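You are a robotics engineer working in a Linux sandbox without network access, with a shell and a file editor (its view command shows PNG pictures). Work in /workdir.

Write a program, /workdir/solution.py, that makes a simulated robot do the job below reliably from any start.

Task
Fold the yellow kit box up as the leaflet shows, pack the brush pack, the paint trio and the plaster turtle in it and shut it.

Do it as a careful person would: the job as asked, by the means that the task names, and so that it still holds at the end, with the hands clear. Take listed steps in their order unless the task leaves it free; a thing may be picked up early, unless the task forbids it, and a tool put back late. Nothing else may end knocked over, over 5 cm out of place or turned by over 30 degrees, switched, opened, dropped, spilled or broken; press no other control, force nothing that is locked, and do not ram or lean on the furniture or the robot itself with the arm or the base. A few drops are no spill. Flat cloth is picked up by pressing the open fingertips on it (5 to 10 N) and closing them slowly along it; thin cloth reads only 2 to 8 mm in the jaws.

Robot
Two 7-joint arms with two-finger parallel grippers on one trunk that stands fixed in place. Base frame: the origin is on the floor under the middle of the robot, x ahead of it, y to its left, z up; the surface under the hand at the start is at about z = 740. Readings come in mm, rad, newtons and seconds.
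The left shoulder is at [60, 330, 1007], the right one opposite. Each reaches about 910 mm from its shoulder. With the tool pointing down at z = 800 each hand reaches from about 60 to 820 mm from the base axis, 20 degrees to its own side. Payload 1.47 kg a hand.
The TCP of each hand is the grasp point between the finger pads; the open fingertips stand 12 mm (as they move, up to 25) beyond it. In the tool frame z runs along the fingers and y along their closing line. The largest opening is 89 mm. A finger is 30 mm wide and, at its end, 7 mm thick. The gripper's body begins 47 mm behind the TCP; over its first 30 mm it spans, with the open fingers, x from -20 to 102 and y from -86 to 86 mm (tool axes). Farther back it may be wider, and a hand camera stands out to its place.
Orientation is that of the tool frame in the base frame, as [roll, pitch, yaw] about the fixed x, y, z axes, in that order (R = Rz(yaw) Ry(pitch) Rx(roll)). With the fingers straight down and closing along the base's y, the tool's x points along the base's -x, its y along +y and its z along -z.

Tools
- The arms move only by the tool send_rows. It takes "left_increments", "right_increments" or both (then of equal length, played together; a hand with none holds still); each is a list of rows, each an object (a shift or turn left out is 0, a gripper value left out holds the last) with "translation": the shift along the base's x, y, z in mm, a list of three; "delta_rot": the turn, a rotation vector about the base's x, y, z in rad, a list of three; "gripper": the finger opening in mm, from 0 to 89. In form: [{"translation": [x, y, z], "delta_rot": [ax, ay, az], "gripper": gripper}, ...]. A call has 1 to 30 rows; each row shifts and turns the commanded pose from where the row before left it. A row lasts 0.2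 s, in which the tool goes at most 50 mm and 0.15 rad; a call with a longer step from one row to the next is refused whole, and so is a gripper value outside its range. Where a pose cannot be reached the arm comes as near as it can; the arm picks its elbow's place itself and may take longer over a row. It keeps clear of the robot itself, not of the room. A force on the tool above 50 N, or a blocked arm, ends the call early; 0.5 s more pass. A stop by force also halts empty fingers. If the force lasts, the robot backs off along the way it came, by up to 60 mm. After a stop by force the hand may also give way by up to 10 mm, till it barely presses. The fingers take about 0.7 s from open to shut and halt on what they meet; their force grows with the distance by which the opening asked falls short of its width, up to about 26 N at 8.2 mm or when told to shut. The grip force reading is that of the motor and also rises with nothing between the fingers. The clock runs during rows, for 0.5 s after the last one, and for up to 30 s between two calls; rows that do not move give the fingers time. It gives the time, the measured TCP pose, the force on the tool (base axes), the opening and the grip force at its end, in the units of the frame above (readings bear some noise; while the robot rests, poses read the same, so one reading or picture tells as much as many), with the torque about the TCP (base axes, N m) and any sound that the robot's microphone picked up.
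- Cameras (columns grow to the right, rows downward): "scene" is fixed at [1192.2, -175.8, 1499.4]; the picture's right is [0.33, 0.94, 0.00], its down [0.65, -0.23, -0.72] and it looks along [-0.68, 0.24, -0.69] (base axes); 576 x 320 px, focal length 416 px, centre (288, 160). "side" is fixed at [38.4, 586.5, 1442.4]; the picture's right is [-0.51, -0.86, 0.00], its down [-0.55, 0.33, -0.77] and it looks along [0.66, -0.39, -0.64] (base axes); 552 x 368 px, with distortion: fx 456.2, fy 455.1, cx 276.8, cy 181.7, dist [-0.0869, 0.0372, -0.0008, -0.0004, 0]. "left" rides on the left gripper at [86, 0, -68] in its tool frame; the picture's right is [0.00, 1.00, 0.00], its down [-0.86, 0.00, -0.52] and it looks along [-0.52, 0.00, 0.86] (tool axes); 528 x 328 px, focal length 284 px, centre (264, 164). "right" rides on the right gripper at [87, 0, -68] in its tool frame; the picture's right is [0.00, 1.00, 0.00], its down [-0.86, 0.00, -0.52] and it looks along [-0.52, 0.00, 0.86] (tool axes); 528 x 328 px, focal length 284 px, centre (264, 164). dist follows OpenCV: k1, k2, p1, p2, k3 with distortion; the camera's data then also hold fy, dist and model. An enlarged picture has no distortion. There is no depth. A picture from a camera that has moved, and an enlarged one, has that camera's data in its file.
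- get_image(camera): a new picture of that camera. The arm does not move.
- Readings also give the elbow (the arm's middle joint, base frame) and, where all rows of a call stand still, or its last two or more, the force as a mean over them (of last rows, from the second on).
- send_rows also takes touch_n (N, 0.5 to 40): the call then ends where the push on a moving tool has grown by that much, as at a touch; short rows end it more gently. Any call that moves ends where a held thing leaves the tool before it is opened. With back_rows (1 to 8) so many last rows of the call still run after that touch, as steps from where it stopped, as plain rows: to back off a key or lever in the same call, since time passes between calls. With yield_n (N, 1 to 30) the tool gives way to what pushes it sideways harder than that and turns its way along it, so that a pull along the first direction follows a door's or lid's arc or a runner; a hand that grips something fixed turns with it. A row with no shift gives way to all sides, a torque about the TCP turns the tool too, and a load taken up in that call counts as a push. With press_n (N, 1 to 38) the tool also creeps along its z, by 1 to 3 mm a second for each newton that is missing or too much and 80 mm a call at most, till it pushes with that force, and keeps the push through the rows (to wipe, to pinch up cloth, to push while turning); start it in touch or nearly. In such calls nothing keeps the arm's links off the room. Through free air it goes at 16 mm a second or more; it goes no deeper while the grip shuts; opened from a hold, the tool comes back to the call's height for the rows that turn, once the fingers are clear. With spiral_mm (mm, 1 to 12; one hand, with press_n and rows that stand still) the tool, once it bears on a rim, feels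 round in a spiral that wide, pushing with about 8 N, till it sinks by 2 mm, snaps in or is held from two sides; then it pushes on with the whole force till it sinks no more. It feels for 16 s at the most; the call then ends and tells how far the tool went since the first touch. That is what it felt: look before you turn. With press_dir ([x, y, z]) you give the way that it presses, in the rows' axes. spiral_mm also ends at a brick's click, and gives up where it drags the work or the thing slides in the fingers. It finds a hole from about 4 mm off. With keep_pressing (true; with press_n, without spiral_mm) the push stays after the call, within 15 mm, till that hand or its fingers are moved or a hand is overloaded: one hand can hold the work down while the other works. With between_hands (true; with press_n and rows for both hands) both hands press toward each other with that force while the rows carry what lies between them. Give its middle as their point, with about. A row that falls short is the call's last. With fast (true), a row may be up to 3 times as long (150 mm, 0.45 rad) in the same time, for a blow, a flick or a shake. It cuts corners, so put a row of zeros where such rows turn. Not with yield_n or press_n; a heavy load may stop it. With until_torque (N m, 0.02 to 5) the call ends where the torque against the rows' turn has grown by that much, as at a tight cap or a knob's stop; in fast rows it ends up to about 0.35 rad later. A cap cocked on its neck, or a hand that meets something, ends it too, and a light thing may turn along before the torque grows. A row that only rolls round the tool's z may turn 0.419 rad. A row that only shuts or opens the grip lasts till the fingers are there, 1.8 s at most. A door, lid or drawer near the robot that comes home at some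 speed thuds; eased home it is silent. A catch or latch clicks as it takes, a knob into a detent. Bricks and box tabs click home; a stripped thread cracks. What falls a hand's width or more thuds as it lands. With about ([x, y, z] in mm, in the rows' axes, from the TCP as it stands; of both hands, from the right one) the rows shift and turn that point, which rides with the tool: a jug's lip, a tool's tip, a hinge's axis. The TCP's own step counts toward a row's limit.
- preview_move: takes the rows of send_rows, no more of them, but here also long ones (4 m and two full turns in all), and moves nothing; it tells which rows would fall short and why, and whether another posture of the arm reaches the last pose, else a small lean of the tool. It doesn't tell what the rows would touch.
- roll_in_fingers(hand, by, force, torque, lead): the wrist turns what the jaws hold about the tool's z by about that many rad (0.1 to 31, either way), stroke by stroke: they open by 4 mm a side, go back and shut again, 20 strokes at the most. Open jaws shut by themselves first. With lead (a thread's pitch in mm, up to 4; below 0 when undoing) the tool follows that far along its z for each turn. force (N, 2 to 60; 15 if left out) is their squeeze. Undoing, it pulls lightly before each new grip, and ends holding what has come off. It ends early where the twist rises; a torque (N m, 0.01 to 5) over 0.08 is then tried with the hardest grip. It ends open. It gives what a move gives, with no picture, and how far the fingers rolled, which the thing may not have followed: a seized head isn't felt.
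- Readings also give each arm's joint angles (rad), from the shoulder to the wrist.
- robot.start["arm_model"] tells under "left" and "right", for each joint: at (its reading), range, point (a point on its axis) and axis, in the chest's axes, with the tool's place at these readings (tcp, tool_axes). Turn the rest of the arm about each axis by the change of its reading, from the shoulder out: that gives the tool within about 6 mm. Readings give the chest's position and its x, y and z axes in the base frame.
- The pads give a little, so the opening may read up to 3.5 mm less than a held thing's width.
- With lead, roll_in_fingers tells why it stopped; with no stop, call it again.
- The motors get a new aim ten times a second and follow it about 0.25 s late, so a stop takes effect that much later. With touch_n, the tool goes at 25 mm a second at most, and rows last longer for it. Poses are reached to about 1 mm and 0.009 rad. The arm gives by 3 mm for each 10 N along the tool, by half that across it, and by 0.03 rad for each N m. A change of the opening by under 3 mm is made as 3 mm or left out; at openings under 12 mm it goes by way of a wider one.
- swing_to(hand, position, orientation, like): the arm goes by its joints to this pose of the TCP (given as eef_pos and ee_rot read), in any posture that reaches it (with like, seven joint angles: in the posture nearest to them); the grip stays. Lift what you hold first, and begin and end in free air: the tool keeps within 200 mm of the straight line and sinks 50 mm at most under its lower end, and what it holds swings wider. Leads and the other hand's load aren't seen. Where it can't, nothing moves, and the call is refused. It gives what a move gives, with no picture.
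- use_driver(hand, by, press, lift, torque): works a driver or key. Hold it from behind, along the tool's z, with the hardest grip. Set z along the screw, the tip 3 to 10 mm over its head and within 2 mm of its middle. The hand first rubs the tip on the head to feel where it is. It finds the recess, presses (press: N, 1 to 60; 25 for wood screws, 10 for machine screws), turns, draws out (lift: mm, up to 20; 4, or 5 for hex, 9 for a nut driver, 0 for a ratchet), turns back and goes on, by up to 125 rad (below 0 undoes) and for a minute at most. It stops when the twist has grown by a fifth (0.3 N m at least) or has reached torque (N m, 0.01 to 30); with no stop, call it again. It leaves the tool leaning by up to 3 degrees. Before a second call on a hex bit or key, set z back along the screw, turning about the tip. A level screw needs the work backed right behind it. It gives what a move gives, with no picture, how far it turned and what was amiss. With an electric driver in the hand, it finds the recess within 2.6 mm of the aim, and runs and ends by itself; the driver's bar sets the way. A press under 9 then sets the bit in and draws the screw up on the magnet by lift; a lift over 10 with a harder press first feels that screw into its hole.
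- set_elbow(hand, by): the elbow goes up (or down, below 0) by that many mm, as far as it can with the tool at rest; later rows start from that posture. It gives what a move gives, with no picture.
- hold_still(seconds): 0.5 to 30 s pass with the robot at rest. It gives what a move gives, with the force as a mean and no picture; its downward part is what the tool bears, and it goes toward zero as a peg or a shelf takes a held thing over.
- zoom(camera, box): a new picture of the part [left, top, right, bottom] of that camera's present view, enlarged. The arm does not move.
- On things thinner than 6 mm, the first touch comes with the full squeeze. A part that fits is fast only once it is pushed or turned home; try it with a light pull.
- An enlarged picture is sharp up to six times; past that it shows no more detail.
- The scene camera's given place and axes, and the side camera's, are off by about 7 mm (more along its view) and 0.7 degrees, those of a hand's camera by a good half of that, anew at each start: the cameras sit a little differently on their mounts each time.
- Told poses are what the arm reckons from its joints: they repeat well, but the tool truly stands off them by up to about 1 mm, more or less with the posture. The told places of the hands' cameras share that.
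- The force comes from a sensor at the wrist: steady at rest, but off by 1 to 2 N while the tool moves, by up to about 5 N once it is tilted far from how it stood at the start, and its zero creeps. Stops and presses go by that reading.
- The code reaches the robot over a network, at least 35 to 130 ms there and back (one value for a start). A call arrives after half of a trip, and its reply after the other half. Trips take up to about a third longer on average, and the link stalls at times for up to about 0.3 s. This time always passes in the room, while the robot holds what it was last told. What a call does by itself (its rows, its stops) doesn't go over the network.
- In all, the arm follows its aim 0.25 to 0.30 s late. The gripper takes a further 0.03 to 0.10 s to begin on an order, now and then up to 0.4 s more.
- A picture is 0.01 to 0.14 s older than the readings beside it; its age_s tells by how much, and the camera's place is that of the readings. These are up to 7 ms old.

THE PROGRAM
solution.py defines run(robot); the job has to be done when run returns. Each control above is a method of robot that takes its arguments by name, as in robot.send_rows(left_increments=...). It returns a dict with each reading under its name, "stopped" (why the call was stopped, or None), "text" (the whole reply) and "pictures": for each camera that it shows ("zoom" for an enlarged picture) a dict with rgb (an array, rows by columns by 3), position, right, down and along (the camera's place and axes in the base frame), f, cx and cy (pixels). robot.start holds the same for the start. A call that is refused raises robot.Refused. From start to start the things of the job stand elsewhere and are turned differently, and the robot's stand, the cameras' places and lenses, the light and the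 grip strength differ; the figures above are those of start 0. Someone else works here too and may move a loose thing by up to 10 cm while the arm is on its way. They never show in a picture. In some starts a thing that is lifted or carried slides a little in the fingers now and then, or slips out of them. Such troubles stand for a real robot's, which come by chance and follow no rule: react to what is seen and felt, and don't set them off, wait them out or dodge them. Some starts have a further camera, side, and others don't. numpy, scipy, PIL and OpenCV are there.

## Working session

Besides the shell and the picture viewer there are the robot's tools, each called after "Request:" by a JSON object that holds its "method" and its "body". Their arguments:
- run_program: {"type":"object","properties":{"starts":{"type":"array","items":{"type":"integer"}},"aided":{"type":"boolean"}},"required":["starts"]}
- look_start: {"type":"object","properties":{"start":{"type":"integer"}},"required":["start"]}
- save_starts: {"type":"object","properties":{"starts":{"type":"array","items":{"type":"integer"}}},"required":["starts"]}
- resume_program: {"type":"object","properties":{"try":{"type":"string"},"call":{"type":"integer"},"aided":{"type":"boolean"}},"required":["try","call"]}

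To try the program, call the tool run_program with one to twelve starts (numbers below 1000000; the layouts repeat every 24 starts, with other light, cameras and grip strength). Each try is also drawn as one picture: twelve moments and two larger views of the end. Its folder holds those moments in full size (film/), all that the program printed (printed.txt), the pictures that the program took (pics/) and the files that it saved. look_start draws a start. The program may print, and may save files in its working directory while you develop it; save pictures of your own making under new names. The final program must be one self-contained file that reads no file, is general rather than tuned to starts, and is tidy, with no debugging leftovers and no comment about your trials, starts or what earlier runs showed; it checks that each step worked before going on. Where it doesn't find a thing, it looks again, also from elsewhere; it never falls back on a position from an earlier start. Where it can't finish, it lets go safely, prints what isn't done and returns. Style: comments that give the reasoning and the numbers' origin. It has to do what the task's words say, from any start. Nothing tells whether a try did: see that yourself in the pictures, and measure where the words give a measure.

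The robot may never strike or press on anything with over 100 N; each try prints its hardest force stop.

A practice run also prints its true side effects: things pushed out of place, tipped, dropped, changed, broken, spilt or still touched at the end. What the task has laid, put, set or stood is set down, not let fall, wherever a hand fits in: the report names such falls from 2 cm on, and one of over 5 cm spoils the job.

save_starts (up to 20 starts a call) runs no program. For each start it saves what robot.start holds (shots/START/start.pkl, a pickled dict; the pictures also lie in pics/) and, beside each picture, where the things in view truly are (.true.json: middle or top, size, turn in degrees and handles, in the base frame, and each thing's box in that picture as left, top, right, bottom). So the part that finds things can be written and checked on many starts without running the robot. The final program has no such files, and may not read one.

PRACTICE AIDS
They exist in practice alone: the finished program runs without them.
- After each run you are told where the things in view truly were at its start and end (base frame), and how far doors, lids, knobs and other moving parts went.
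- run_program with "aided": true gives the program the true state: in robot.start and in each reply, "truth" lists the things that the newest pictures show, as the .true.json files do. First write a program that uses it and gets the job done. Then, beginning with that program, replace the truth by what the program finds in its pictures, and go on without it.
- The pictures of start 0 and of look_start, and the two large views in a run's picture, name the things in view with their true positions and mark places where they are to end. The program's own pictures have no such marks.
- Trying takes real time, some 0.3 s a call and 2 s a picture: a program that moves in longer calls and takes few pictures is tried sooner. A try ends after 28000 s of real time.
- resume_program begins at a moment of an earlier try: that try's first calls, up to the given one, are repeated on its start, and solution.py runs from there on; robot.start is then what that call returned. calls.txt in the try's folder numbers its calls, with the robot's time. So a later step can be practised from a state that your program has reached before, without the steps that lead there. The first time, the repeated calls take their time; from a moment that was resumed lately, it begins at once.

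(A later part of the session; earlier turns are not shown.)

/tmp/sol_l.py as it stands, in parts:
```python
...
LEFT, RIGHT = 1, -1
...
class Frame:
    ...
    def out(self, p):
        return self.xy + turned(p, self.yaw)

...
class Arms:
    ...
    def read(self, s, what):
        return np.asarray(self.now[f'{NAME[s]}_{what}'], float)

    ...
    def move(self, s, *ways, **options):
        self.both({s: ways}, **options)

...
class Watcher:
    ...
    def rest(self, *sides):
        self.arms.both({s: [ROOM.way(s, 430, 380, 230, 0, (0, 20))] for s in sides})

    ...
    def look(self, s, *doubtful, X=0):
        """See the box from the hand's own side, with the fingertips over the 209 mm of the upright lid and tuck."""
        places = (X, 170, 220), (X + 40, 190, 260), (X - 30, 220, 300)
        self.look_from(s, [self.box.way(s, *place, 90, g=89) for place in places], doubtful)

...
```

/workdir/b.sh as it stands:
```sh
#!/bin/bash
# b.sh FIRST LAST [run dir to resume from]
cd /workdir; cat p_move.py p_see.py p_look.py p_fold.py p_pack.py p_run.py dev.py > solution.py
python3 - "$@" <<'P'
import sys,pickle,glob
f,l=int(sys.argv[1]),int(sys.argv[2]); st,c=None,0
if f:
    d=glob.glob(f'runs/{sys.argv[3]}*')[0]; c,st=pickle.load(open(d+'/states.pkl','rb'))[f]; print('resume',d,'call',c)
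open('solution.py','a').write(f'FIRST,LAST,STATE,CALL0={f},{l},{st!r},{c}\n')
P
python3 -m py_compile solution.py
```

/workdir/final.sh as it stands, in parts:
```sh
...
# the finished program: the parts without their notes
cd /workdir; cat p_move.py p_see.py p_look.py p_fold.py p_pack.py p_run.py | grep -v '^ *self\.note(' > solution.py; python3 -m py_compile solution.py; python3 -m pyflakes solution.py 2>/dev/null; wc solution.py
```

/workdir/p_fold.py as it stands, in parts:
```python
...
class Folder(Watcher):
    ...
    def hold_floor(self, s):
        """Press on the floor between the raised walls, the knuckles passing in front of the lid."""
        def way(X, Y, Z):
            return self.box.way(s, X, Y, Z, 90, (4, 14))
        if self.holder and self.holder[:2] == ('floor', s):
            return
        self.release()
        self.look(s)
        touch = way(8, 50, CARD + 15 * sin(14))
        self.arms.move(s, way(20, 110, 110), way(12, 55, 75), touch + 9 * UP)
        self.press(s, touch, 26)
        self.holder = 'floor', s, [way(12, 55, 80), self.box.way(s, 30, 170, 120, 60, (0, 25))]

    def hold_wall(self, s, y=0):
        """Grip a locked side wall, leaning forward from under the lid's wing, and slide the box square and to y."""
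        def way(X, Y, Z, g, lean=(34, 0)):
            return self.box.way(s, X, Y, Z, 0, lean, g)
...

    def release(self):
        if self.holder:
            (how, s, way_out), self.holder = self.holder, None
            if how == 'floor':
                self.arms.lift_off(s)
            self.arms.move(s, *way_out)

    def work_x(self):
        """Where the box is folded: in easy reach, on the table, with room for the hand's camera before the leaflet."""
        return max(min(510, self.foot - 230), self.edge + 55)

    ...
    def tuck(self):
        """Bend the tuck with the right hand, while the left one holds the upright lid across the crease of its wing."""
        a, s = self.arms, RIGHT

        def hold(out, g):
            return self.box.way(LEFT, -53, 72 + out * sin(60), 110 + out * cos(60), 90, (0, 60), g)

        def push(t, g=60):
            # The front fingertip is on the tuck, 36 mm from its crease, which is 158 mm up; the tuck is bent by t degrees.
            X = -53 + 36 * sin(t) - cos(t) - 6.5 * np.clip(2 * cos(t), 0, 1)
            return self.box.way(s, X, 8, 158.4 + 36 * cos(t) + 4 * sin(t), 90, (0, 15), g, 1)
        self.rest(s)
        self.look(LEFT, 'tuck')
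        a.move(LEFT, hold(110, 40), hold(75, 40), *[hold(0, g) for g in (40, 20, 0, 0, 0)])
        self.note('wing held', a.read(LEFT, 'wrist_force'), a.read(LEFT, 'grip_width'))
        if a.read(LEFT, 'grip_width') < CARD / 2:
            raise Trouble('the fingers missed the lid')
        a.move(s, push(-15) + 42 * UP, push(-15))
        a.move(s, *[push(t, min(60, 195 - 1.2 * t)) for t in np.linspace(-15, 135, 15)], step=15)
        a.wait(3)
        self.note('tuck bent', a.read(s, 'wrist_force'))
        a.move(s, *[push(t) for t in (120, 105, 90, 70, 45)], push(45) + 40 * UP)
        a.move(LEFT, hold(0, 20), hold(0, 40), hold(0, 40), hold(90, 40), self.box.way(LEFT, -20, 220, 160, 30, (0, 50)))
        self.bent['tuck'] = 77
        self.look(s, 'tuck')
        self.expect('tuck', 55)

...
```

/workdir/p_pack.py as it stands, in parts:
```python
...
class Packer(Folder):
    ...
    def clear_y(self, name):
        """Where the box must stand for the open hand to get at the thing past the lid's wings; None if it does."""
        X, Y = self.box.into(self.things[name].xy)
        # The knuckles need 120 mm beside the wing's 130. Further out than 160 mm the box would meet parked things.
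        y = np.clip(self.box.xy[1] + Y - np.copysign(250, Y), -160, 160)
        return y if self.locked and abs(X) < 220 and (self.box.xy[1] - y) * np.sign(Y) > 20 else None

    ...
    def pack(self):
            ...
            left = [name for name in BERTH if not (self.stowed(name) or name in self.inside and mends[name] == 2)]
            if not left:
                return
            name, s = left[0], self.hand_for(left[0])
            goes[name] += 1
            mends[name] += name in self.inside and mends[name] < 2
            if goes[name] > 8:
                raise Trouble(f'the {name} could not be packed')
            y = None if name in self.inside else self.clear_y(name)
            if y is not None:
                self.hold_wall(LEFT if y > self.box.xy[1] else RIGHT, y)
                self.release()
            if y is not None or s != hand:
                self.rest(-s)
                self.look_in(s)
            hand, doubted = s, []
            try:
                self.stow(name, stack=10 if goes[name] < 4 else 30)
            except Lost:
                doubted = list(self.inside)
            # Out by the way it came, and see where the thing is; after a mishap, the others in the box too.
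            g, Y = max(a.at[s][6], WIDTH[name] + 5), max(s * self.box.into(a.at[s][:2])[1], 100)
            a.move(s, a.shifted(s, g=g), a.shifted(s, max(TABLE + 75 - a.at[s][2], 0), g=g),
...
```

```bash
cd /workdir && python3 - <<'E'
import re
p=open('p_fold.py').read()
p=p.replace("""        self.release()
        self.rest(-s)
        self.look(s)
        a.move(s, self.box.way(s, 40, 170, 200, 40""","""        self.release()
        if s * self.box.xy[1] < -50:
            self.slide_box(0)  # the wall is beyond this hand's reach
        self.rest(-s)
        self.look(s)
        a.move(s, self.box.way(s, 40, 170, 200, 40""")
p=p.replace("""    def release(self):
""","""    def slide_box(self, y):
        \"\"\"Slide the locked box to y with the hand on that side, or with the nearer hand if the box stands far out.\"\"\"
        now = self.box.xy[1]
        self.hold_wall(LEFT if (now if abs(now) > 50 else y - now) > 0 else RIGHT, y)
        self.release()

    def astray(self):
        return max(abs(self.box.xy[0] - self.work_x()), abs(self.box.xy[1])) > 50 or abs(self.box.yaw) > 15

    def release(self):
""")
p=p.replace("""        self.rest(s)
        self.look(LEFT, 'tuck')
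""","""        if self.astray():
            self.slide_box(0)
        self.rest(s)
        self.look(LEFT, 'tuck')
""")
open('p_fold.py','w').write(p)
p=open('p_pack.py').read()
p=p.replace("""            y = None if name in self.inside else self.clear_y(name)
            if y is not None:
                self.hold_wall(LEFT if y > self.box.xy[1] else RIGHT, y)
                self.release()
            if y is not None or s != hand:
""","""            y = None if name in self.inside else self.clear_y(name)
            if y is None and self.astray() and (name in self.inside or goes[name] == 1):
                y = 0
            if y is not None:
                self.slide_box(y)
            if y is not None or s != hand:
""")
open('p_pack.py','w').write(p)
E
grep -n "clear_y" p_pack.py
```

```text
45:    def clear_y(self, name):
58:                if name in self.inside or self.clear_y(name) is not None:
241:            y = None if name in self.inside else self.clear_y(name)
```

```bash
cd /workdir && ./b.sh 0 12
```

```text
(no output)
```

Request:
{"method": "run_program", "body": {"starts": [80,132,133,134,135,137,138,139,140,141,142,143], "aided": true}}

```text
start 80: the program ran to its end; ended at 682 s after 364 calls; force stops 0; side effects: none; picture: runs/067_start80/film.png
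truly, at the start (base frame, mm): yellow kit box middle [482.0, -216.0, 741.0], turned -39.0 degrees; brush pack middle [735.0, -396.0, 748.0], turned 93.0 degrees; yellow kit box inside top [485.0, -213.0, 742.0], turned -39.0 degrees; paint trio middle [643.0, -424.0, 749.0], turned 53.0 degrees; plaster turtle middle [583.0, 197.0, 749.0], turned -38.0 degrees; yellow kit box left lid wing middle [504.0, -27.0, 741.0], turned to 0.0 degrees (shut 90.0, open 0.0); yellow kit box left back ear middle [446.0, -86.0, 741.0], turned to 0.0 degrees (shut 90.0, open 0.0); yellow kit box lid middle [583.0, -93.0, 741.0], turned to -0.0 degrees (shut 90.0, open 0.0); yellow kit box left inner wall middle [343.0, -103.0, 741.0], turned to -0.0 degrees (shut 90.0, open 0.0); yellow kit box left wall top middle [367.0, -122.0, 741.0], turned to -0.0 degrees (shut 90.0, open 0.0); yellow kit box tuck flap middle [631.0, -35.0, 741.0], turned to -0.0 degrees (shut 90.0, open 0.0); yellow kit box left outer wall middle [390.0, -141.0, 741.0], turned to -0.0 degrees (shut 90.0, open 0.0); yellow kit box back wall middle [533.0, -154.0, 741.0], turned to -0.0 degrees (shut 90.0, open 0.0); yellow kit box right front ear middle [519.0, -347.0, 741.0], turned to -0.0 degrees (shut 90.0, open 0.0); yellow kit box front wall middle [432.0, -278.0, 741.0], turned to 0.0 degrees (shut 90.0, open 0.0); yellow kit box left front ear middle [347.0, -207.0, 741.0], turned to -0.0 degrees (shut 90.0, open 0.0)
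truly, at the end (base frame, mm): yellow kit box middle [485.0, 1.0, 741.0], turned 89.0 degrees; brush pack middle [509.0, 17.0, 750.0], turned 89.0 degrees; yellow kit box inside top [481.0, 1.0, 742.0], turned 89.0 degrees; paint trio middle [474.0, -55.0, 751.0], turned 174.0 degrees; plaster turtle middle [464.0, 13.0, 751.0], turned 179.0 degrees; yellow kit box left wall top middle [484.0, -88.0, 797.0], turned to 93.8 degrees (shut 90.0, open 0.0); yellow kit box right wall top middle [486.0, 89.0, 797.0], turned to 90.4 degrees (shut 90.0, open 0.0); yellow kit box left outer wall middle [484.0, -90.0, 769.0], turned to 89.5 degrees (shut 90.0, open 0.0); yellow kit box right back ear middle [457.0, 89.0, 767.0], turned to 89.5 degrees (shut 90.0, open 0.0); yellow kit box left back ear middle [455.0, -88.0, 767.0], turned to 89.5 degrees (shut 90.0, open 0.0); yellow kit box right outer wall middle [486.0, 92.0, 769.0], turned to 89.6 degrees (shut 90.0, open 0.0); yellow kit box left lid wing middle [484.0, -82.0, 774.0], turned to 89.2 degrees (shut 90.0, open 0.0); yellow kit box left inner wall middle [484.0, -86.0, 769.0], turned to 85.8 degrees (shut 90.0, open 0.0); yellow kit box right inner wall middle [486.0, 87.0, 769.0], turned to 89.8 degrees (shut 90.0, open 0.0); yellow kit box right lid wing middle [487.0, 83.0, 774.0], turned to 90.4 degrees (shut 90.0, open 0.0); yellow kit box left front ear middle [514.0, -88.0, 768.0], turned to 89.5 degrees (shut 90.0, open 0.0)
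truly, parts that move: yellow kit box left lid wing turns from 90 (shut) to 0 (open) degrees: 0 at the start, -4.2 to 157.7 on the way, 89.2 at the end; yellow kit box left back ear turns from 90 (shut) to 0 (open) degrees: 0 at the start, -39 to 158.5 on the way, 89.5 at the end; yellow kit box lid turns from 90 (shut) to 0 (open) degrees: -0 at the start, -3.1 to 91.1 on the way, 91 at the end; yellow kit box left inner wall turns from 90 (shut) to 0 (open) degrees: -0 at the start, -0 to 104.5 on the way, 85.8 at the end; yellow kit box left wall top turns from 90 (shut) to 0 (open) degrees: -0 at the start, -2.5 to 99.9 on the way, 93.8 at the end; yellow kit box tuck flap turns from 90 (shut) to 0 (open) degrees: -0 at the start, -27.1 to 135.1 on the way, 88.6 at the end; yellow kit box left outer wall turns from 90 (shut) to 0 (open) degrees: -0 at the start, -0.1 to 90.5 on the way, 89.5 at the end; yellow kit box back wall turns from 90 (shut) to 0 (open) degrees: -0 at the start, -0.1 to 155.6 on the way, 91.4 at the end
DONE t 682.4

start 132: the program ran to its end; ended at 731 s after 382 calls; force stops 0; side effects: none; picture: runs/067_start132/film.png
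truly, at the start (base frame, mm): yellow kit box middle [590.0, -32.0, 741.0], turned 148.0 degrees; brush pack middle [768.0, -345.0, 748.0], turned -139.0 degrees; yellow kit box inside top [588.0, -35.0, 742.0], turned 148.0 degrees; paint trio middle [574.0, -314.0, 749.0], turned -55.0 degrees; plaster turtle middle [672.0, 154.0, 749.0], turned 24.0 degrees; yellow kit box right inner wall middle [438.0, 63.0, 741.0], turned to 0.0 degrees (shut 90.0, open 0.0); yellow kit box right wall top middle [463.0, 47.0, 741.0], turned to 0.0 degrees (shut 90.0, open 0.0); yellow kit box right outer wall middle [489.0, 31.0, 741.0], turned to -0.0 degrees (shut 90.0, open 0.0); yellow kit box right front ear middle [537.0, 93.0, 741.0], turned to -0.0 degrees (shut 90.0, open 0.0); yellow kit box right back ear middle [454.0, -39.0, 741.0], turned to 0.0 degrees (shut 90.0, open 0.0); yellow kit box tuck flap middle [465.0, -231.0, 741.0], turned to -0.0 degrees (shut 90.0, open 0.0); yellow kit box front wall middle [632.0, 36.0, 741.0], turned to 0.0 degrees (shut 90.0, open 0.0); yellow kit box right lid wing middle [417.0, -113.0, 741.0], turned to 0.0 degrees (shut 90.0, open 0.0); yellow kit box back wall middle [547.0, -100.0, 741.0], turned to -0.0 degrees (shut 90.0, open 0.0); yellow kit box left lid wing middle [592.0, -222.0, 741.0], turned to 0.0 degrees (shut 90.0, open 0.0); yellow kit box lid middle [505.0, -167.0, 741.0], turned to -0.0 degrees (shut 90.0, open 0.0)
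truly, at the end (base frame, mm): yellow kit box middle [486.0, 0.0, 741.0], turned 91.0 degrees; brush pack middle [510.0, 18.0, 750.0], turned 91.0 degrees; yellow kit box inside top [482.0, 0.0, 742.0], turned 91.0 degrees; paint trio middle [477.0, -55.0, 751.0], turned -4.0 degrees; plaster turtle middle [465.0, 17.0, 751.0], turned -179.0 degrees; yellow kit box left wall top middle [488.0, -89.0, 797.0], turned to 91.0 degrees (shut 90.0, open 0.0); yellow kit box right wall top middle [485.0, 89.0, 797.0], turned to 95.2 degrees (shut 90.0, open 0.0); yellow kit box left back ear middle [459.0, -89.0, 767.0], turned to 89.5 degrees (shut 90.0, open 0.0); yellow kit box left outer wall middle [488.0, -91.0, 769.0], turned to 89.5 degrees (shut 90.0, open 0.0); yellow kit box right outer wall middle [485.0, 91.0, 769.0], turned to 89.6 degrees (shut 90.0, open 0.0); yellow kit box right back ear middle [456.0, 88.0, 767.0], turned to 89.5 degrees (shut 90.0, open 0.0); yellow kit box left inner wall middle [488.0, -86.0, 769.0], turned to 88.6 degrees (shut 90.0, open 0.0); yellow kit box left lid wing middle [489.0, -82.0, 774.0], turned to 90.6 degrees (shut 90.0, open 0.0); yellow kit box right lid wing middle [486.0, 83.0, 774.0], turned to 88.0 degrees (shut 90.0, open 0.0); yellow kit box right inner wall middle [485.0, 86.0, 769.0], turned to 84.9 degrees (shut 90.0, open 0.0); yellow kit box left front ear middle [518.0, -88.0, 768.0], turned to 89.5 degrees (shut 90.0, open 0.0)
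truly, parts that move: yellow kit box right inner wall turns from 90 (shut) to 0 (open) degrees: 0 at the start, 0 to 105.5 on the way, 84.9 at the end; yellow kit box right wall top turns from 90 (shut) to 0 (open) degrees: 0 at the start, -1.8 to 100.2 on the way, 95.2 at the end; yellow kit box right outer wall turns from 90 (shut) to 0 (open) degrees: -0 at the start, -0.1 to 90.5 on the way, 89.6 at the end; yellow kit box right front ear turns from 90 (shut) to 0 (open) degrees: -0 at the start, -28.2 to 161.7 on the way, 89.5 at the end; yellow kit box right back ear turns from 90 (shut) to 0 (open) degrees: 0 at the start, -36.3 to 156 on the way, 89.5 at the end; yellow kit box tuck flap turns from 90 (shut) to 0 (open) degrees: -0 at the start, -28 to 133.7 on the way, 88.6 at the end; yellow kit box front wall turns from 90 (shut) to 0 (open) degrees: 0 at the start, 0 to 153.5 on the way, 89.1 at the end; yellow kit box right lid wing turns from 90 (shut) to 0 (open) degrees: 0 at the start, -0.4 to 155.1 on the way, 88 at the end
While folding the right ears in: the front ear on the right is bent by 27 degrees only.
DONE t 730.8

start 133: the program ran to its end; ended at 675 s after 364 calls; force stops 0; side effects: none; picture: runs/067_start133/film.png
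truly, at the start (base frame, mm): yellow kit box middle [460.0, 10.0, 741.0], turned -97.0 degrees; brush pack middle [620.0, -250.0, 748.0], turned -126.0 degrees; yellow kit box inside top [464.0, 10.0, 742.0], turned -97.0 degrees; paint trio middle [428.0, -319.0, 749.0], turned 179.0 degrees; plaster turtle middle [620.0, 368.0, 749.0], turned 134.0 degrees; yellow kit box left wall top middle [478.0, 158.0, 741.0], turned to 0.0 degrees (shut 90.0, open 0.0); yellow kit box left outer wall middle [474.0, 128.0, 741.0], turned to -0.0 degrees (shut 90.0, open 0.0); yellow kit box left front ear middle [395.0, 130.0, 741.0], turned to -0.0 degrees (shut 90.0, open 0.0); yellow kit box left inner wall middle [481.0, 188.0, 741.0], turned to 0.0 degrees (shut 90.0, open 0.0); yellow kit box right inner wall middle [440.0, -168.0, 741.0], turned to 0.0 degrees (shut 90.0, open 0.0); yellow kit box left back ear middle [551.0, 111.0, 741.0], turned to 0.0 degrees (shut 90.0, open 0.0); yellow kit box right wall top middle [443.0, -138.0, 741.0], turned to 0.0 degrees (shut 90.0, open 0.0); yellow kit box right outer wall middle [447.0, -108.0, 741.0], turned to -0.0 degrees (shut 90.0, open 0.0); yellow kit box front wall middle [381.0, 19.0, 741.0], turned to 0.0 degrees (shut 90.0, open 0.0); yellow kit box right front ear middle [370.0, -91.0, 741.0], turned to -0.0 degrees (shut 90.0, open 0.0); yellow kit box right back ear middle [525.0, -109.0, 741.0], turned to 0.0 degrees (shut 90.0, open 0.0)
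truly, at the end (base frame, mm): yellow kit box middle [486.0, 1.0, 741.0], turned 90.0 degrees; brush pack middle [508.0, 15.0, 750.0], turned 90.0 degrees; yellow kit box inside top [482.0, 1.0, 742.0], turned 90.0 degrees; paint trio middle [476.0, -58.0, 751.0], turned 174.0 degrees; plaster turtle middle [463.0, 15.0, 751.0], turned 179.0 degrees; yellow kit box right wall top middle [485.0, 89.0, 797.0], turned to 95.5 degrees (shut 90.0, open 0.0); yellow kit box left wall top middle [486.0, -88.0, 797.0], turned to 95.4 degrees (shut 90.0, open 0.0); yellow kit box right outer wall middle [485.0, 92.0, 769.0], turned to 89.6 degrees (shut 90.0, open 0.0); yellow kit box right back ear middle [456.0, 89.0, 767.0], turned to 89.5 degrees (shut 90.0, open 0.0); yellow kit box left back ear middle [458.0, -88.0, 767.0], turned to 89.5 degrees (shut 90.0, open 0.0); yellow kit box left outer wall middle [487.0, -90.0, 769.0], turned to 89.6 degrees (shut 90.0, open 0.0); yellow kit box right inner wall middle [485.0, 87.0, 769.0], turned to 84.6 degrees (shut 90.0, open 0.0); yellow kit box right lid wing middle [486.0, 83.0, 774.0], turned to 90.1 degrees (shut 90.0, open 0.0); yellow kit box left lid wing middle [487.0, -82.0, 774.0], turned to 88.5 degrees (shut 90.0, open 0.0); yellow kit box left inner wall middle [486.0, -85.0, 769.0], turned to 84.3 degrees (shut 90.0, open 0.0); yellow kit box right front ear middle [515.0, 90.0, 768.0], turned to 89.5 degrees (shut 90.0, open 0.0)
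truly, parts that move: yellow kit box left wall top turns from 90 (shut) to 0 (open) degrees: 0 at the start, -0.4 to 100.7 on the way, 95.4 at the end; yellow kit box left outer wall turns from 90 (shut) to 0 (open) degrees: -0 at the start, -0.1 to 90.5 on the way, 89.6 at the end; yellow kit box left front ear turns from 90 (shut) to 0 (open) degrees: -0 at the start, -30.7 to 159.1 on the way, 89.5 at the end; yellow kit box left inner wall turns from 90 (shut) to 0 (open) degrees: 0 at the start, 0 to 104.6 on the way, 84.3 at the end; yellow kit box right inner wall turns from 90 (shut) to 0 (open) degrees: 0 at the start, 0 to 104.4 on the way, 84.6 at the end; yellow kit box left back ear turns from 90 (shut) to 0 (open) degrees: 0 at the start, -42.1 to 160.6 on the way, 89.5 at the end; yellow kit box right wall top turns from 90 (shut) to 0 (open) degrees: 0 at the start, -3.1 to 100.5 on the way, 95.5 at the end; yellow kit box right outer wall turns from 90 (shut) to 0 (open) degrees: -0 at the start, -1.1 to 90.5 on the way, 89.6 at the end
DONE t 675.0

start 134: the program ran to its end; ended at 684 s after 378 calls; force stops 0; side effects: none; picture: runs/067_start134/film.png
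truly, at the start (base frame, mm): yellow kit box middle [508.0, 171.0, 741.0], turned -173.0 degrees; brush pack middle [669.0, -300.0, 748.0], turned -66.0 degrees; yellow kit box inside top [509.0, 167.0, 742.0], turned -173.0 degrees; paint trio middle [571.0, -233.0, 749.0], turned 28.0 degrees; plaster turtle middle [705.0, 368.0, 749.0], turned 30.0 degrees; yellow kit box tuck flap middle [535.0, -62.0, 741.0], turned to -0.0 degrees (shut 90.0, open 0.0); yellow kit box right lid wing middle [424.0, 0.0, 741.0], turned to 0.0 degrees (shut 90.0, open 0.0); yellow kit box lid middle [527.0, 13.0, 741.0], turned to -0.0 degrees (shut 90.0, open 0.0); yellow kit box right back ear middle [407.0, 80.0, 741.0], turned to 0.0 degrees (shut 90.0, open 0.0); yellow kit box right outer wall middle [390.0, 157.0, 741.0], turned to -0.0 degrees (shut 90.0, open 0.0); yellow kit box back wall middle [517.0, 92.0, 741.0], turned to -0.0 degrees (shut 90.0, open 0.0); yellow kit box right front ear middle [389.0, 236.0, 741.0], turned to -0.0 degrees (shut 90.0, open 0.0); yellow kit box right wall top middle [360.0, 154.0, 741.0], turned to -0.0 degrees (shut 90.0, open 0.0); yellow kit box left lid wing middle [629.0, 24.0, 741.0], turned to 0.0 degrees (shut 90.0, open 0.0); yellow kit box front wall middle [499.0, 250.0, 741.0], turned to 0.0 degrees (shut 90.0, open 0.0); yellow kit box right inner wall middle [330.0, 150.0, 741.0], turned to -0.0 degrees (shut 90.0, open 0.0)
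truly, at the end (base frame, mm): yellow kit box middle [489.0, 0.0, 741.0], turned 90.0 degrees; brush pack middle [513.0, 18.0, 750.0], turned -90.0 degrees; yellow kit box inside top [485.0, 0.0, 742.0], turned 90.0 degrees; paint trio middle [478.0, -56.0, 751.0], turned -5.0 degrees; plaster turtle middle [466.0, 15.0, 751.0], turned 179.0 degrees; yellow kit box left wall top middle [489.0, -89.0, 797.0], turned to 95.2 degrees (shut 90.0, open 0.0); yellow kit box right wall top middle [488.0, 88.0, 797.0], turned to 94.8 degrees (shut 90.0, open 0.0); yellow kit box left back ear middle [460.0, -89.0, 767.0], turned to 89.5 degrees (shut 90.0, open 0.0); yellow kit box left outer wall middle [489.0, -91.0, 769.0], turned to 89.6 degrees (shut 90.0, open 0.0); yellow kit box right outer wall middle [488.0, 91.0, 769.0], turned to 89.6 degrees (shut 90.0, open 0.0); yellow kit box right back ear middle [459.0, 88.0, 767.0], turned to 89.5 degrees (shut 90.0, open 0.0); yellow kit box left lid wing middle [490.0, -83.0, 774.0], turned to 88.9 degrees (shut 90.0, open 0.0); yellow kit box left inner wall middle [489.0, -86.0, 769.0], turned to 84.4 degrees (shut 90.0, open 0.0); yellow kit box right lid wing middle [489.0, 83.0, 774.0], turned to 89.0 degrees (shut 90.0, open 0.0); yellow kit box right inner wall middle [488.0, 86.0, 769.0], turned to 85.3 degrees (shut 90.0, open 0.0); yellow kit box left front ear middle [519.0, -89.0, 768.0], turned to 89.5 degrees (shut 90.0, open 0.0)
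truly, parts that move: yellow kit box tuck flap turns from 90 (shut) to 0 (open) degrees: -0 at the start, -27.6 to 134.8 on the way, 88.6 at the end; yellow kit box right lid wing turns from 90 (shut) to 0 (open) degrees: 0 at the start, -0.6 to 157.3 on the way, 89 at the end; yellow kit box lid turns from 90 (shut) to 0 (open) degrees: -0 at the start, -3.3 to 91.1 on the way, 91 at the end; yellow kit box right back ear turns from 90 (shut) to 0 (open) degrees: 0 at the start, -45.7 to 158 on the way, 89.5 at the end; yellow kit box right outer wall turns from 90 (shut) to 0 (open) degrees: -0 at the start, -0.5 to 90.5 on the way, 89.6 at the end; yellow kit box back wall turns from 90 (shut) to 0 (open) degrees: -0 at the start, -0.1 to 157.1 on the way, 91.4 at the end; yellow kit box right front ear turns from 90 (shut) to 0 (open) degrees: -0 at the start, -28.8 to 160 on the way, 89.5 at the end; yellow kit box right wall top turns from 90 (shut) to 0 (open) degrees: -0 at the start, -2.1 to 102.1 on the way, 94.8 at the end
DONE t 684.4

start 135: the program ran to its end; ended at 759 s after 417 calls; force stops 0; side effects: none; picture: runs/067_start135/film.png
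truly, at the start (base frame, mm): yellow kit box middle [558.0, 35.0, 741.0], turned -55.0 degrees; brush pack middle [681.0, -233.0, 748.0], turned 141.0 degrees; yellow kit box inside top [561.0, 38.0, 742.0], turned -55.0 degrees; paint trio middle [439.0, -193.0, 749.0], turned 19.0 degrees; plaster turtle middle [676.0, 311.0, 749.0], turned 130.0 degrees; yellow kit box right front ear middle [559.0, -101.0, 741.0], turned to -0.0 degrees (shut 90.0, open 0.0); yellow kit box left inner wall middle [454.0, 181.0, 741.0], turned to 0.0 degrees (shut 90.0, open 0.0); yellow kit box left wall top middle [471.0, 157.0, 741.0], turned to 0.0 degrees (shut 90.0, open 0.0); yellow kit box left outer wall middle [489.0, 132.0, 741.0], turned to -0.0 degrees (shut 90.0, open 0.0); yellow kit box front wall middle [493.0, -11.0, 741.0], turned to 0.0 degrees (shut 90.0, open 0.0); yellow kit box left back ear middle [557.0, 171.0, 741.0], turned to 0.0 degrees (shut 90.0, open 0.0); yellow kit box right outer wall middle [627.0, -62.0, 741.0], turned to -0.0 degrees (shut 90.0, open 0.0); yellow kit box right wall top middle [645.0, -86.0, 741.0], turned to 0.0 degrees (shut 90.0, open 0.0); yellow kit box right inner wall middle [662.0, -111.0, 741.0], turned to 0.0 degrees (shut 90.0, open 0.0); yellow kit box left front ear middle [430.0, 80.0, 741.0], turned to -0.0 degrees (shut 90.0, open 0.0); yellow kit box left lid wing middle [628.0, 212.0, 741.0], turned to 0.0 degrees (shut 90.0, open 0.0)
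truly, at the end (base frame, mm): yellow kit box middle [487.0, 1.0, 741.0], turned 90.0 degrees; brush pack middle [510.0, 21.0, 750.0], turned 89.0 degrees; yellow kit box inside top [483.0, 1.0, 742.0], turned 90.0 degrees; paint trio middle [478.0, -52.0, 751.0], turned -4.0 degrees; plaster turtle middle [465.0, 16.0, 751.0], turned 179.0 degrees; yellow kit box left wall top middle [487.0, -88.0, 797.0], turned to 89.0 degrees (shut 90.0, open 0.0); yellow kit box right wall top middle [488.0, 89.0, 797.0], turned to 92.4 degrees (shut 90.0, open 0.0); yellow kit box left outer wall middle [487.0, -91.0, 769.0], turned to 89.5 degrees (shut 90.0, open 0.0); yellow kit box right outer wall middle [488.0, 92.0, 769.0], turned to 89.6 degrees (shut 90.0, open 0.0); yellow kit box left back ear middle [458.0, -88.0, 767.0], turned to 89.5 degrees (shut 90.0, open 0.0); yellow kit box right lid wing middle [489.0, 84.0, 774.0], turned to 88.0 degrees (shut 90.0, open 0.0); yellow kit box left inner wall middle [487.0, -86.0, 770.0], turned to 90.7 degrees (shut 90.0, open 0.0); yellow kit box right inner wall middle [488.0, 87.0, 769.0], turned to 87.8 degrees (shut 90.0, open 0.0); yellow kit box left lid wing middle [487.0, -82.0, 774.0], turned to 89.6 degrees (shut 90.0, open 0.0); yellow kit box left front ear middle [517.0, -88.0, 768.0], turned to 89.5 degrees (shut 90.0, open 0.0); yellow kit box right front ear middle [518.0, 89.0, 768.0], turned to 89.5 degrees (shut 90.0, open 0.0)
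truly, parts that move: yellow kit box right front ear turns from 90 (shut) to 0 (open) degrees: -0 at the start, -27.5 to 159.6 on the way, 89.5 at the end; yellow kit box left inner wall turns from 90 (shut) to 0 (open) degrees: 0 at the start, 0 to 105.8 on the way, 90.7 at the end; yellow kit box left wall top turns from 90 (shut) to 0 (open) degrees: 0 at the start, -4.4 to 100.1 on the way, 89 at the end; yellow kit box left outer wall turns from 90 (shut) to 0 (open) degrees: -0 at the start, -0.1 to 90.5 on the way, 89.5 at the end; yellow kit box front wall turns from 90 (shut) to 0 (open) degrees: 0 at the start, -0.1 to 153 on the way, 89.1 at the end; yellow kit box left back ear turns from 90 (shut) to 0 (open) degrees: 0 at the start, -40.3 to 158.8 on the way, 89.5 at the end; yellow kit box right outer wall turns from 90 (shut) to 0 (open) degrees: -0 at the start, -0.4 to 90.5 on the way, 89.6 at the end; yellow kit box right wall top turns from 90 (shut) to 0 (open) degrees: 0 at the start, -4.5 to 99.6 on the way, 92.4 at the end
DONE t 758.8

start 137: the program ran to its end; ended at 651 s after 345 calls; force stops 0; side effects: none; picture: runs/067_start137/film.png
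truly, at the start (base frame, mm): yellow kit box middle [646.0, -32.0, 741.0], turned 113.0 degrees; brush pack middle [734.0, -356.0, 748.0], turned -97.0 degrees; yellow kit box inside top [643.0, -33.0, 742.0], turned 113.0 degrees; paint trio middle [621.0, -321.0, 749.0], turned 135.0 degrees; plaster turtle middle [585.0, 272.0, 749.0], turned 16.0 degrees; yellow kit box tuck flap middle [430.0, -123.0, 741.0], turned to -0.0 degrees (shut 90.0, open 0.0); yellow kit box left lid wing middle [539.0, -189.0, 741.0], turned to 0.0 degrees (shut 90.0, open 0.0); yellow kit box right lid wing middle [459.0, 1.0, 741.0], turned to 0.0 degrees (shut 90.0, open 0.0); yellow kit box lid middle [500.0, -94.0, 741.0], turned to -0.0 degrees (shut 90.0, open 0.0); yellow kit box right back ear middle [531.0, 40.0, 741.0], turned to 0.0 degrees (shut 90.0, open 0.0); yellow kit box right inner wall middle [577.0, 133.0, 741.0], turned to 0.0 degrees (shut 90.0, open 0.0); yellow kit box left back ear middle [618.0, -164.0, 741.0], turned to 0.0 degrees (shut 90.0, open 0.0); yellow kit box right wall top middle [588.0, 106.0, 741.0], turned to 0.0 degrees (shut 90.0, open 0.0); yellow kit box right outer wall middle [600.0, 78.0, 741.0], turned to -0.0 degrees (shut 90.0, open 0.0); yellow kit box back wall middle [573.0, -63.0, 741.0], turned to -0.0 degrees (shut 90.0, open 0.0); yellow kit box left outer wall middle [693.0, -141.0, 741.0], turned to -0.0 degrees (shut 90.0, open 0.0)
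truly, at the end (base frame, mm): yellow kit box middle [488.0, 1.0, 741.0], turned 91.0 degrees; brush pack middle [510.0, 16.0, 750.0], turned -89.0 degrees; yellow kit box inside top [484.0, 1.0, 742.0], turned 91.0 degrees; paint trio middle [479.0, -57.0, 751.0], turned 176.0 degrees; plaster turtle middle [465.0, 16.0, 751.0], turned 178.0 degrees; yellow kit box right wall top middle [487.0, 90.0, 797.0], turned to 95.4 degrees (shut 90.0, open 0.0); yellow kit box left wall top middle [489.0, -88.0, 797.0], turned to 95.1 degrees (shut 90.0, open 0.0); yellow kit box right outer wall middle [487.0, 92.0, 769.0], turned to 89.6 degrees (shut 90.0, open 0.0); yellow kit box right back ear middle [458.0, 89.0, 767.0], turned to 89.5 degrees (shut 90.0, open 0.0); yellow kit box left back ear middle [460.0, -88.0, 767.0], turned to 89.5 degrees (shut 90.0, open 0.0); yellow kit box left outer wall middle [489.0, -90.0, 769.0], turned to 89.6 degrees (shut 90.0, open 0.0); yellow kit box right lid wing middle [487.0, 84.0, 774.0], turned to 89.2 degrees (shut 90.0, open 0.0); yellow kit box right inner wall middle [487.0, 87.0, 769.0], turned to 84.8 degrees (shut 90.0, open 0.0); yellow kit box left lid wing middle [489.0, -82.0, 774.0], turned to 88.5 degrees (shut 90.0, open 0.0); yellow kit box left inner wall middle [489.0, -85.0, 769.0], turned to 84.5 degrees (shut 90.0, open 0.0); yellow kit box right front ear middle [516.0, 90.0, 768.0], turned to 89.5 degrees (shut 90.0, open 0.0)
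truly, parts that move: yellow kit box tuck flap turns from 90 (shut) to 0 (open) degrees: -0 at the start, -27.5 to 134.8 on the way, 88.6 at the end; yellow kit box left lid wing turns from 90 (shut) to 0 (open) degrees: 0 at the start, -1.6 to 157 on the way, 88.5 at the end; yellow kit box right lid wing turns from 90 (shut) to 0 (open) degrees: 0 at the start, -0.4 to 158.4 on the way, 89.2 at the end; yellow kit box lid turns from 90 (shut) to 0 (open) degrees: -0 at the start, -3.6 to 91 on the way, 91 at the end; yellow kit box right back ear turns from 90 (shut) to 0 (open) degrees: 0 at the start, -36.6 to 158.5 on the way, 89.5 at the end; yellow kit box right inner wall turns from 90 (shut) to 0 (open) degrees: 0 at the start, 0 to 106.3 on the way, 84.8 at the end; yellow kit box left back ear turns from 90 (shut) to 0 (open) degrees: 0 at the start, -36.5 to 158.4 on the way, 89.5 at the end; yellow kit box right wall top turns from 90 (shut) to 0 (open) degrees: 0 at the start, -1 to 102 on the way, 95.4 at the end
DONE t 651.4

start 138: the program ran to its end; ended at 650 s after 361 calls; force stops 0; side effects: none; picture: runs/067_start138/film.png
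truly, at the start (base frame, mm): yellow kit box middle [637.0, 67.0, 741.0], turned 53.0 degrees; brush pack middle [663.0, -201.0, 748.0], turned -61.0 degrees; yellow kit box inside top [634.0, 69.0, 742.0], turned 53.0 degrees; paint trio middle [591.0, -231.0, 749.0], turned 81.0 degrees; plaster turtle middle [504.0, 350.0, 749.0], turned -128.0 degrees; yellow kit box tuck flap middle [450.0, 209.0, 741.0], turned to -0.0 degrees (shut 90.0, open 0.0); yellow kit box lid middle [510.0, 163.0, 741.0], turned to -0.0 degrees (shut 90.0, open 0.0); yellow kit box right lid wing middle [572.0, 246.0, 741.0], turned to 0.0 degrees (shut 90.0, open 0.0); yellow kit box back wall middle [573.0, 115.0, 741.0], turned to -0.0 degrees (shut 90.0, open 0.0); yellow kit box left lid wing middle [447.0, 82.0, 741.0], turned to 0.0 degrees (shut 90.0, open 0.0); yellow kit box right back ear middle [642.0, 202.0, 741.0], turned to 0.0 degrees (shut 90.0, open 0.0); yellow kit box left inner wall middle [528.0, -76.0, 741.0], turned to 0.0 degrees (shut 90.0, open 0.0); yellow kit box left back ear middle [507.0, 26.0, 741.0], turned to 0.0 degrees (shut 90.0, open 0.0); yellow kit box left wall top middle [546.0, -52.0, 741.0], turned to 0.0 degrees (shut 90.0, open 0.0); yellow kit box right outer wall middle [709.0, 161.0, 741.0], turned to -0.0 degrees (shut 90.0, open 0.0); yellow kit box right wall top middle [727.0, 185.0, 741.0], turned to 0.0 degrees (shut 90.0, open 0.0)
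truly, at the end (base frame, mm): yellow kit box middle [488.0, 0.0, 741.0], turned 90.0 degrees; brush pack middle [512.0, 17.0, 750.0], turned -90.0 degrees; yellow kit box inside top [484.0, 0.0, 742.0], turned 90.0 degrees; paint trio middle [480.0, -57.0, 751.0], turned 175.0 degrees; plaster turtle middle [466.0, 15.0, 751.0], turned -179.0 degrees; yellow kit box right wall top middle [488.0, 89.0, 797.0], turned to 91.7 degrees (shut 90.0, open 0.0); yellow kit box left wall top middle [489.0, -88.0, 797.0], turned to 95.4 degrees (shut 90.0, open 0.0); yellow kit box right outer wall middle [488.0, 91.0, 769.0], turned to 89.6 degrees (shut 90.0, open 0.0); yellow kit box right back ear middle [459.0, 89.0, 767.0], turned to 89.5 degrees (shut 90.0, open 0.0); yellow kit box left back ear middle [460.0, -88.0, 767.0], turned to 89.5 degrees (shut 90.0, open 0.0); yellow kit box left outer wall middle [489.0, -91.0, 769.0], turned to 89.6 degrees (shut 90.0, open 0.0); yellow kit box right inner wall middle [488.0, 87.0, 769.0], turned to 88.5 degrees (shut 90.0, open 0.0); yellow kit box right lid wing middle [488.0, 82.0, 774.0], turned to 91.7 degrees (shut 90.0, open 0.0); yellow kit box left inner wall middle [489.0, -86.0, 769.0], turned to 84.3 degrees (shut 90.0, open 0.0); yellow kit box left lid wing middle [490.0, -82.0, 774.0], turned to 90.0 degrees (shut 90.0, open 0.0); yellow kit box right front ear middle [518.0, 89.0, 768.0], turned to 89.5 degrees (shut 90.0, open 0.0)
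truly, parts that move: yellow kit box tuck flap turns from 90 (shut) to 0 (open) degrees: -0 at the start, -27.4 to 133.4 on the way, 88.6 at the end; yellow kit box lid turns from 90 (shut) to 0 (open) degrees: -0 at the start, -3.3 to 91.1 on the way, 91 at the end; yellow kit box right lid wing turns from 90 (shut) to 0 (open) degrees: 0 at the start, 0 to 162 on the way, 91.7 at the end; yellow kit box back wall turns from 90 (shut) to 0 (open) degrees: -0 at the start, -0.1 to 156 on the way, 91.4 at the end; yellow kit box left lid wing turns from 90 (shut) to 0 (open) degrees: 0 at the start, -5.9 to 158.4 on the way, 90 at the end; yellow kit box right back ear turns from 90 (shut) to 0 (open) degrees: 0 at the start, -41 to 158.5 on the way, 89.5 at the end; yellow kit box left inner wall turns from 90 (shut) to 0 (open) degrees: 0 at the start, 0 to 99.6 on the way, 84.3 at the end; yellow kit box left back ear turns from 90 (shut) to 0 (open) degrees: 0 at the start, -40.9 to 162.3 on the way, 89.5 at the end
DONE t 650.0

start 139: the program ran to its end; ended at 485 s after 259 calls; force stops 3, the hardest at 50 N; side effects: none; picture: runs/067_start139/film.png
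truly, at the start (base frame, mm): yellow kit box middle [578.0, -49.0, 741.0], turned 65.0 degrees; brush pack middle [733.0, -272.0, 748.0], turned -142.0 degrees; yellow kit box inside top [574.0, -47.0, 742.0], turned 65.0 degrees; paint trio middle [587.0, -420.0, 749.0], turned 29.0 degrees; plaster turtle middle [469.0, 231.0, 749.0], turned 105.0 degrees; yellow kit box right lid wing middle [475.0, 112.0, 741.0], turned to 0.0 degrees (shut 90.0, open 0.0); yellow kit box right back ear middle [553.0, 85.0, 741.0], turned to 0.0 degrees (shut 90.0, open 0.0); yellow kit box lid middle [433.0, 17.0, 741.0], turned to -0.0 degrees (shut 90.0, open 0.0); yellow kit box back wall middle [505.0, -16.0, 741.0], turned to -0.0 degrees (shut 90.0, open 0.0); yellow kit box tuck flap middle [364.0, 49.0, 741.0], turned to -0.0 degrees (shut 90.0, open 0.0); yellow kit box right outer wall middle [627.0, 59.0, 741.0], turned to -0.0 degrees (shut 90.0, open 0.0); yellow kit box right wall top middle [640.0, 87.0, 741.0], turned to 0.0 degrees (shut 90.0, open 0.0); yellow kit box right inner wall middle [652.0, 114.0, 741.0], turned to 0.0 degrees (shut 90.0, open 0.0); yellow kit box left lid wing middle [389.0, -76.0, 741.0], turned to 0.0 degrees (shut 90.0, open 0.0); yellow kit box left back ear middle [460.0, -117.0, 741.0], turned to 0.0 degrees (shut 90.0, open 0.0); yellow kit box right front ear middle [695.0, 19.0, 741.0], turned to -0.0 degrees (shut 90.0, open 0.0)
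truly, at the end (base frame, mm): yellow kit box middle [504.0, 109.0, 741.0], turned 94.0 degrees; brush pack middle [558.0, -331.0, 748.0], turned -180.0 degrees; yellow kit box inside top [500.0, 109.0, 742.0], turned 94.0 degrees; paint trio middle [587.0, -420.0, 749.0], turned 29.0 degrees; plaster turtle middle [550.0, 328.0, 749.0], turned 180.0 degrees; yellow kit box right lid wing middle [442.0, 208.0, 849.0], turned to 0.6 degrees (shut 90.0, open 0.0); yellow kit box right wall top middle [498.0, 198.0, 797.0], turned to 94.8 degrees (shut 90.0, open 0.0); yellow kit box tuck flap middle [448.0, 105.0, 924.0], turned to 3.8 degrees (shut 90.0, open 0.0); yellow kit box right back ear middle [468.0, 195.0, 768.0], turned to 89.5 degrees (shut 90.0, open 0.0); yellow kit box right outer wall middle [497.0, 200.0, 769.0], turned to 89.5 degrees (shut 90.0, open 0.0); yellow kit box right inner wall middle [498.0, 195.0, 769.0], turned to 84.5 degrees (shut 90.0, open 0.0); yellow kit box right front ear middle [527.0, 199.0, 768.0], turned to 89.5 degrees (shut 90.0, open 0.0); yellow kit box lid middle [449.0, 105.0, 848.0], turned to -1.4 degrees (shut 90.0, open 0.0); yellow kit box back wall middle [451.0, 105.0, 769.0], turned to 89.3 degrees (shut 90.0, open 0.0); yellow kit box front wall middle [556.0, 113.0, 769.0], turned to 89.1 degrees (shut 90.0, open 0.0); yellow kit box left inner wall middle [513.0, -36.0, 809.0], turned to 2.2 degrees (shut 90.0, open 0.0)
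truly, parts that move: yellow kit box right lid wing turns from 90 (shut) to 0 (open) degrees: 0 at the start, 0 to 0.8 on the way, 0.6 at the end; yellow kit box right back ear turns from 90 (shut) to 0 (open) degrees: 0 at the start, -40 to 156.6 on the way, 89.5 at the end; yellow kit box lid turns from 90 (shut) to 0 (open) degrees: -0 at the start, -1.4 to 9.3 on the way, -1.4 at the end; yellow kit box back wall turns from 90 (shut) to 0 (open) degrees: -0 at the start, -0.1 to 155.9 on the way, 89.3 at the end; yellow kit box tuck flap turns from 90 (shut) to 0 (open) degrees: -0 at the start, -27.5 to 77.9 on the way, 3.8 at the end; yellow kit box right outer wall turns from 90 (shut) to 0 (open) degrees: -0 at the start, -0.1 to 90.5 on the way, 89.5 at the end; yellow kit box right wall top turns from 90 (shut) to 0 (open) degrees: 0 at the start, -3.3 to 102.1 on the way, 94.8 at the end; yellow kit box right inner wall turns from 90 (shut) to 0 (open) degrees: 0 at the start, 0 to 101.7 on the way, 84.5 at the end
While locking the right side wall: a move was cut short (stopped in row 2 (left hand): the force on the tool passed its limit at 50 N (the readings are from after the stop); the commanded pose is now the measured one).
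While locking the right side wall: a move was cut short (stopped in row 9 (left hand): the force on the tool passed its limit at 50 N (the readings are from after the stop); the commanded pose is now the measured one).
While locking the right side wall: a move was cut short (stopped in row 5 (left hand): the force on the tool passed its limit at 50 N (the readings are from after the stop) (hand on the other arm); the commanded pose is now the measured one).
ERR 7 locking the right side wall [] Trouble('gave up')

start 140: the program ran to its end; ended at 702 s after 377 calls; force stops 0; side effects: none; picture: runs/067_start140/film.png
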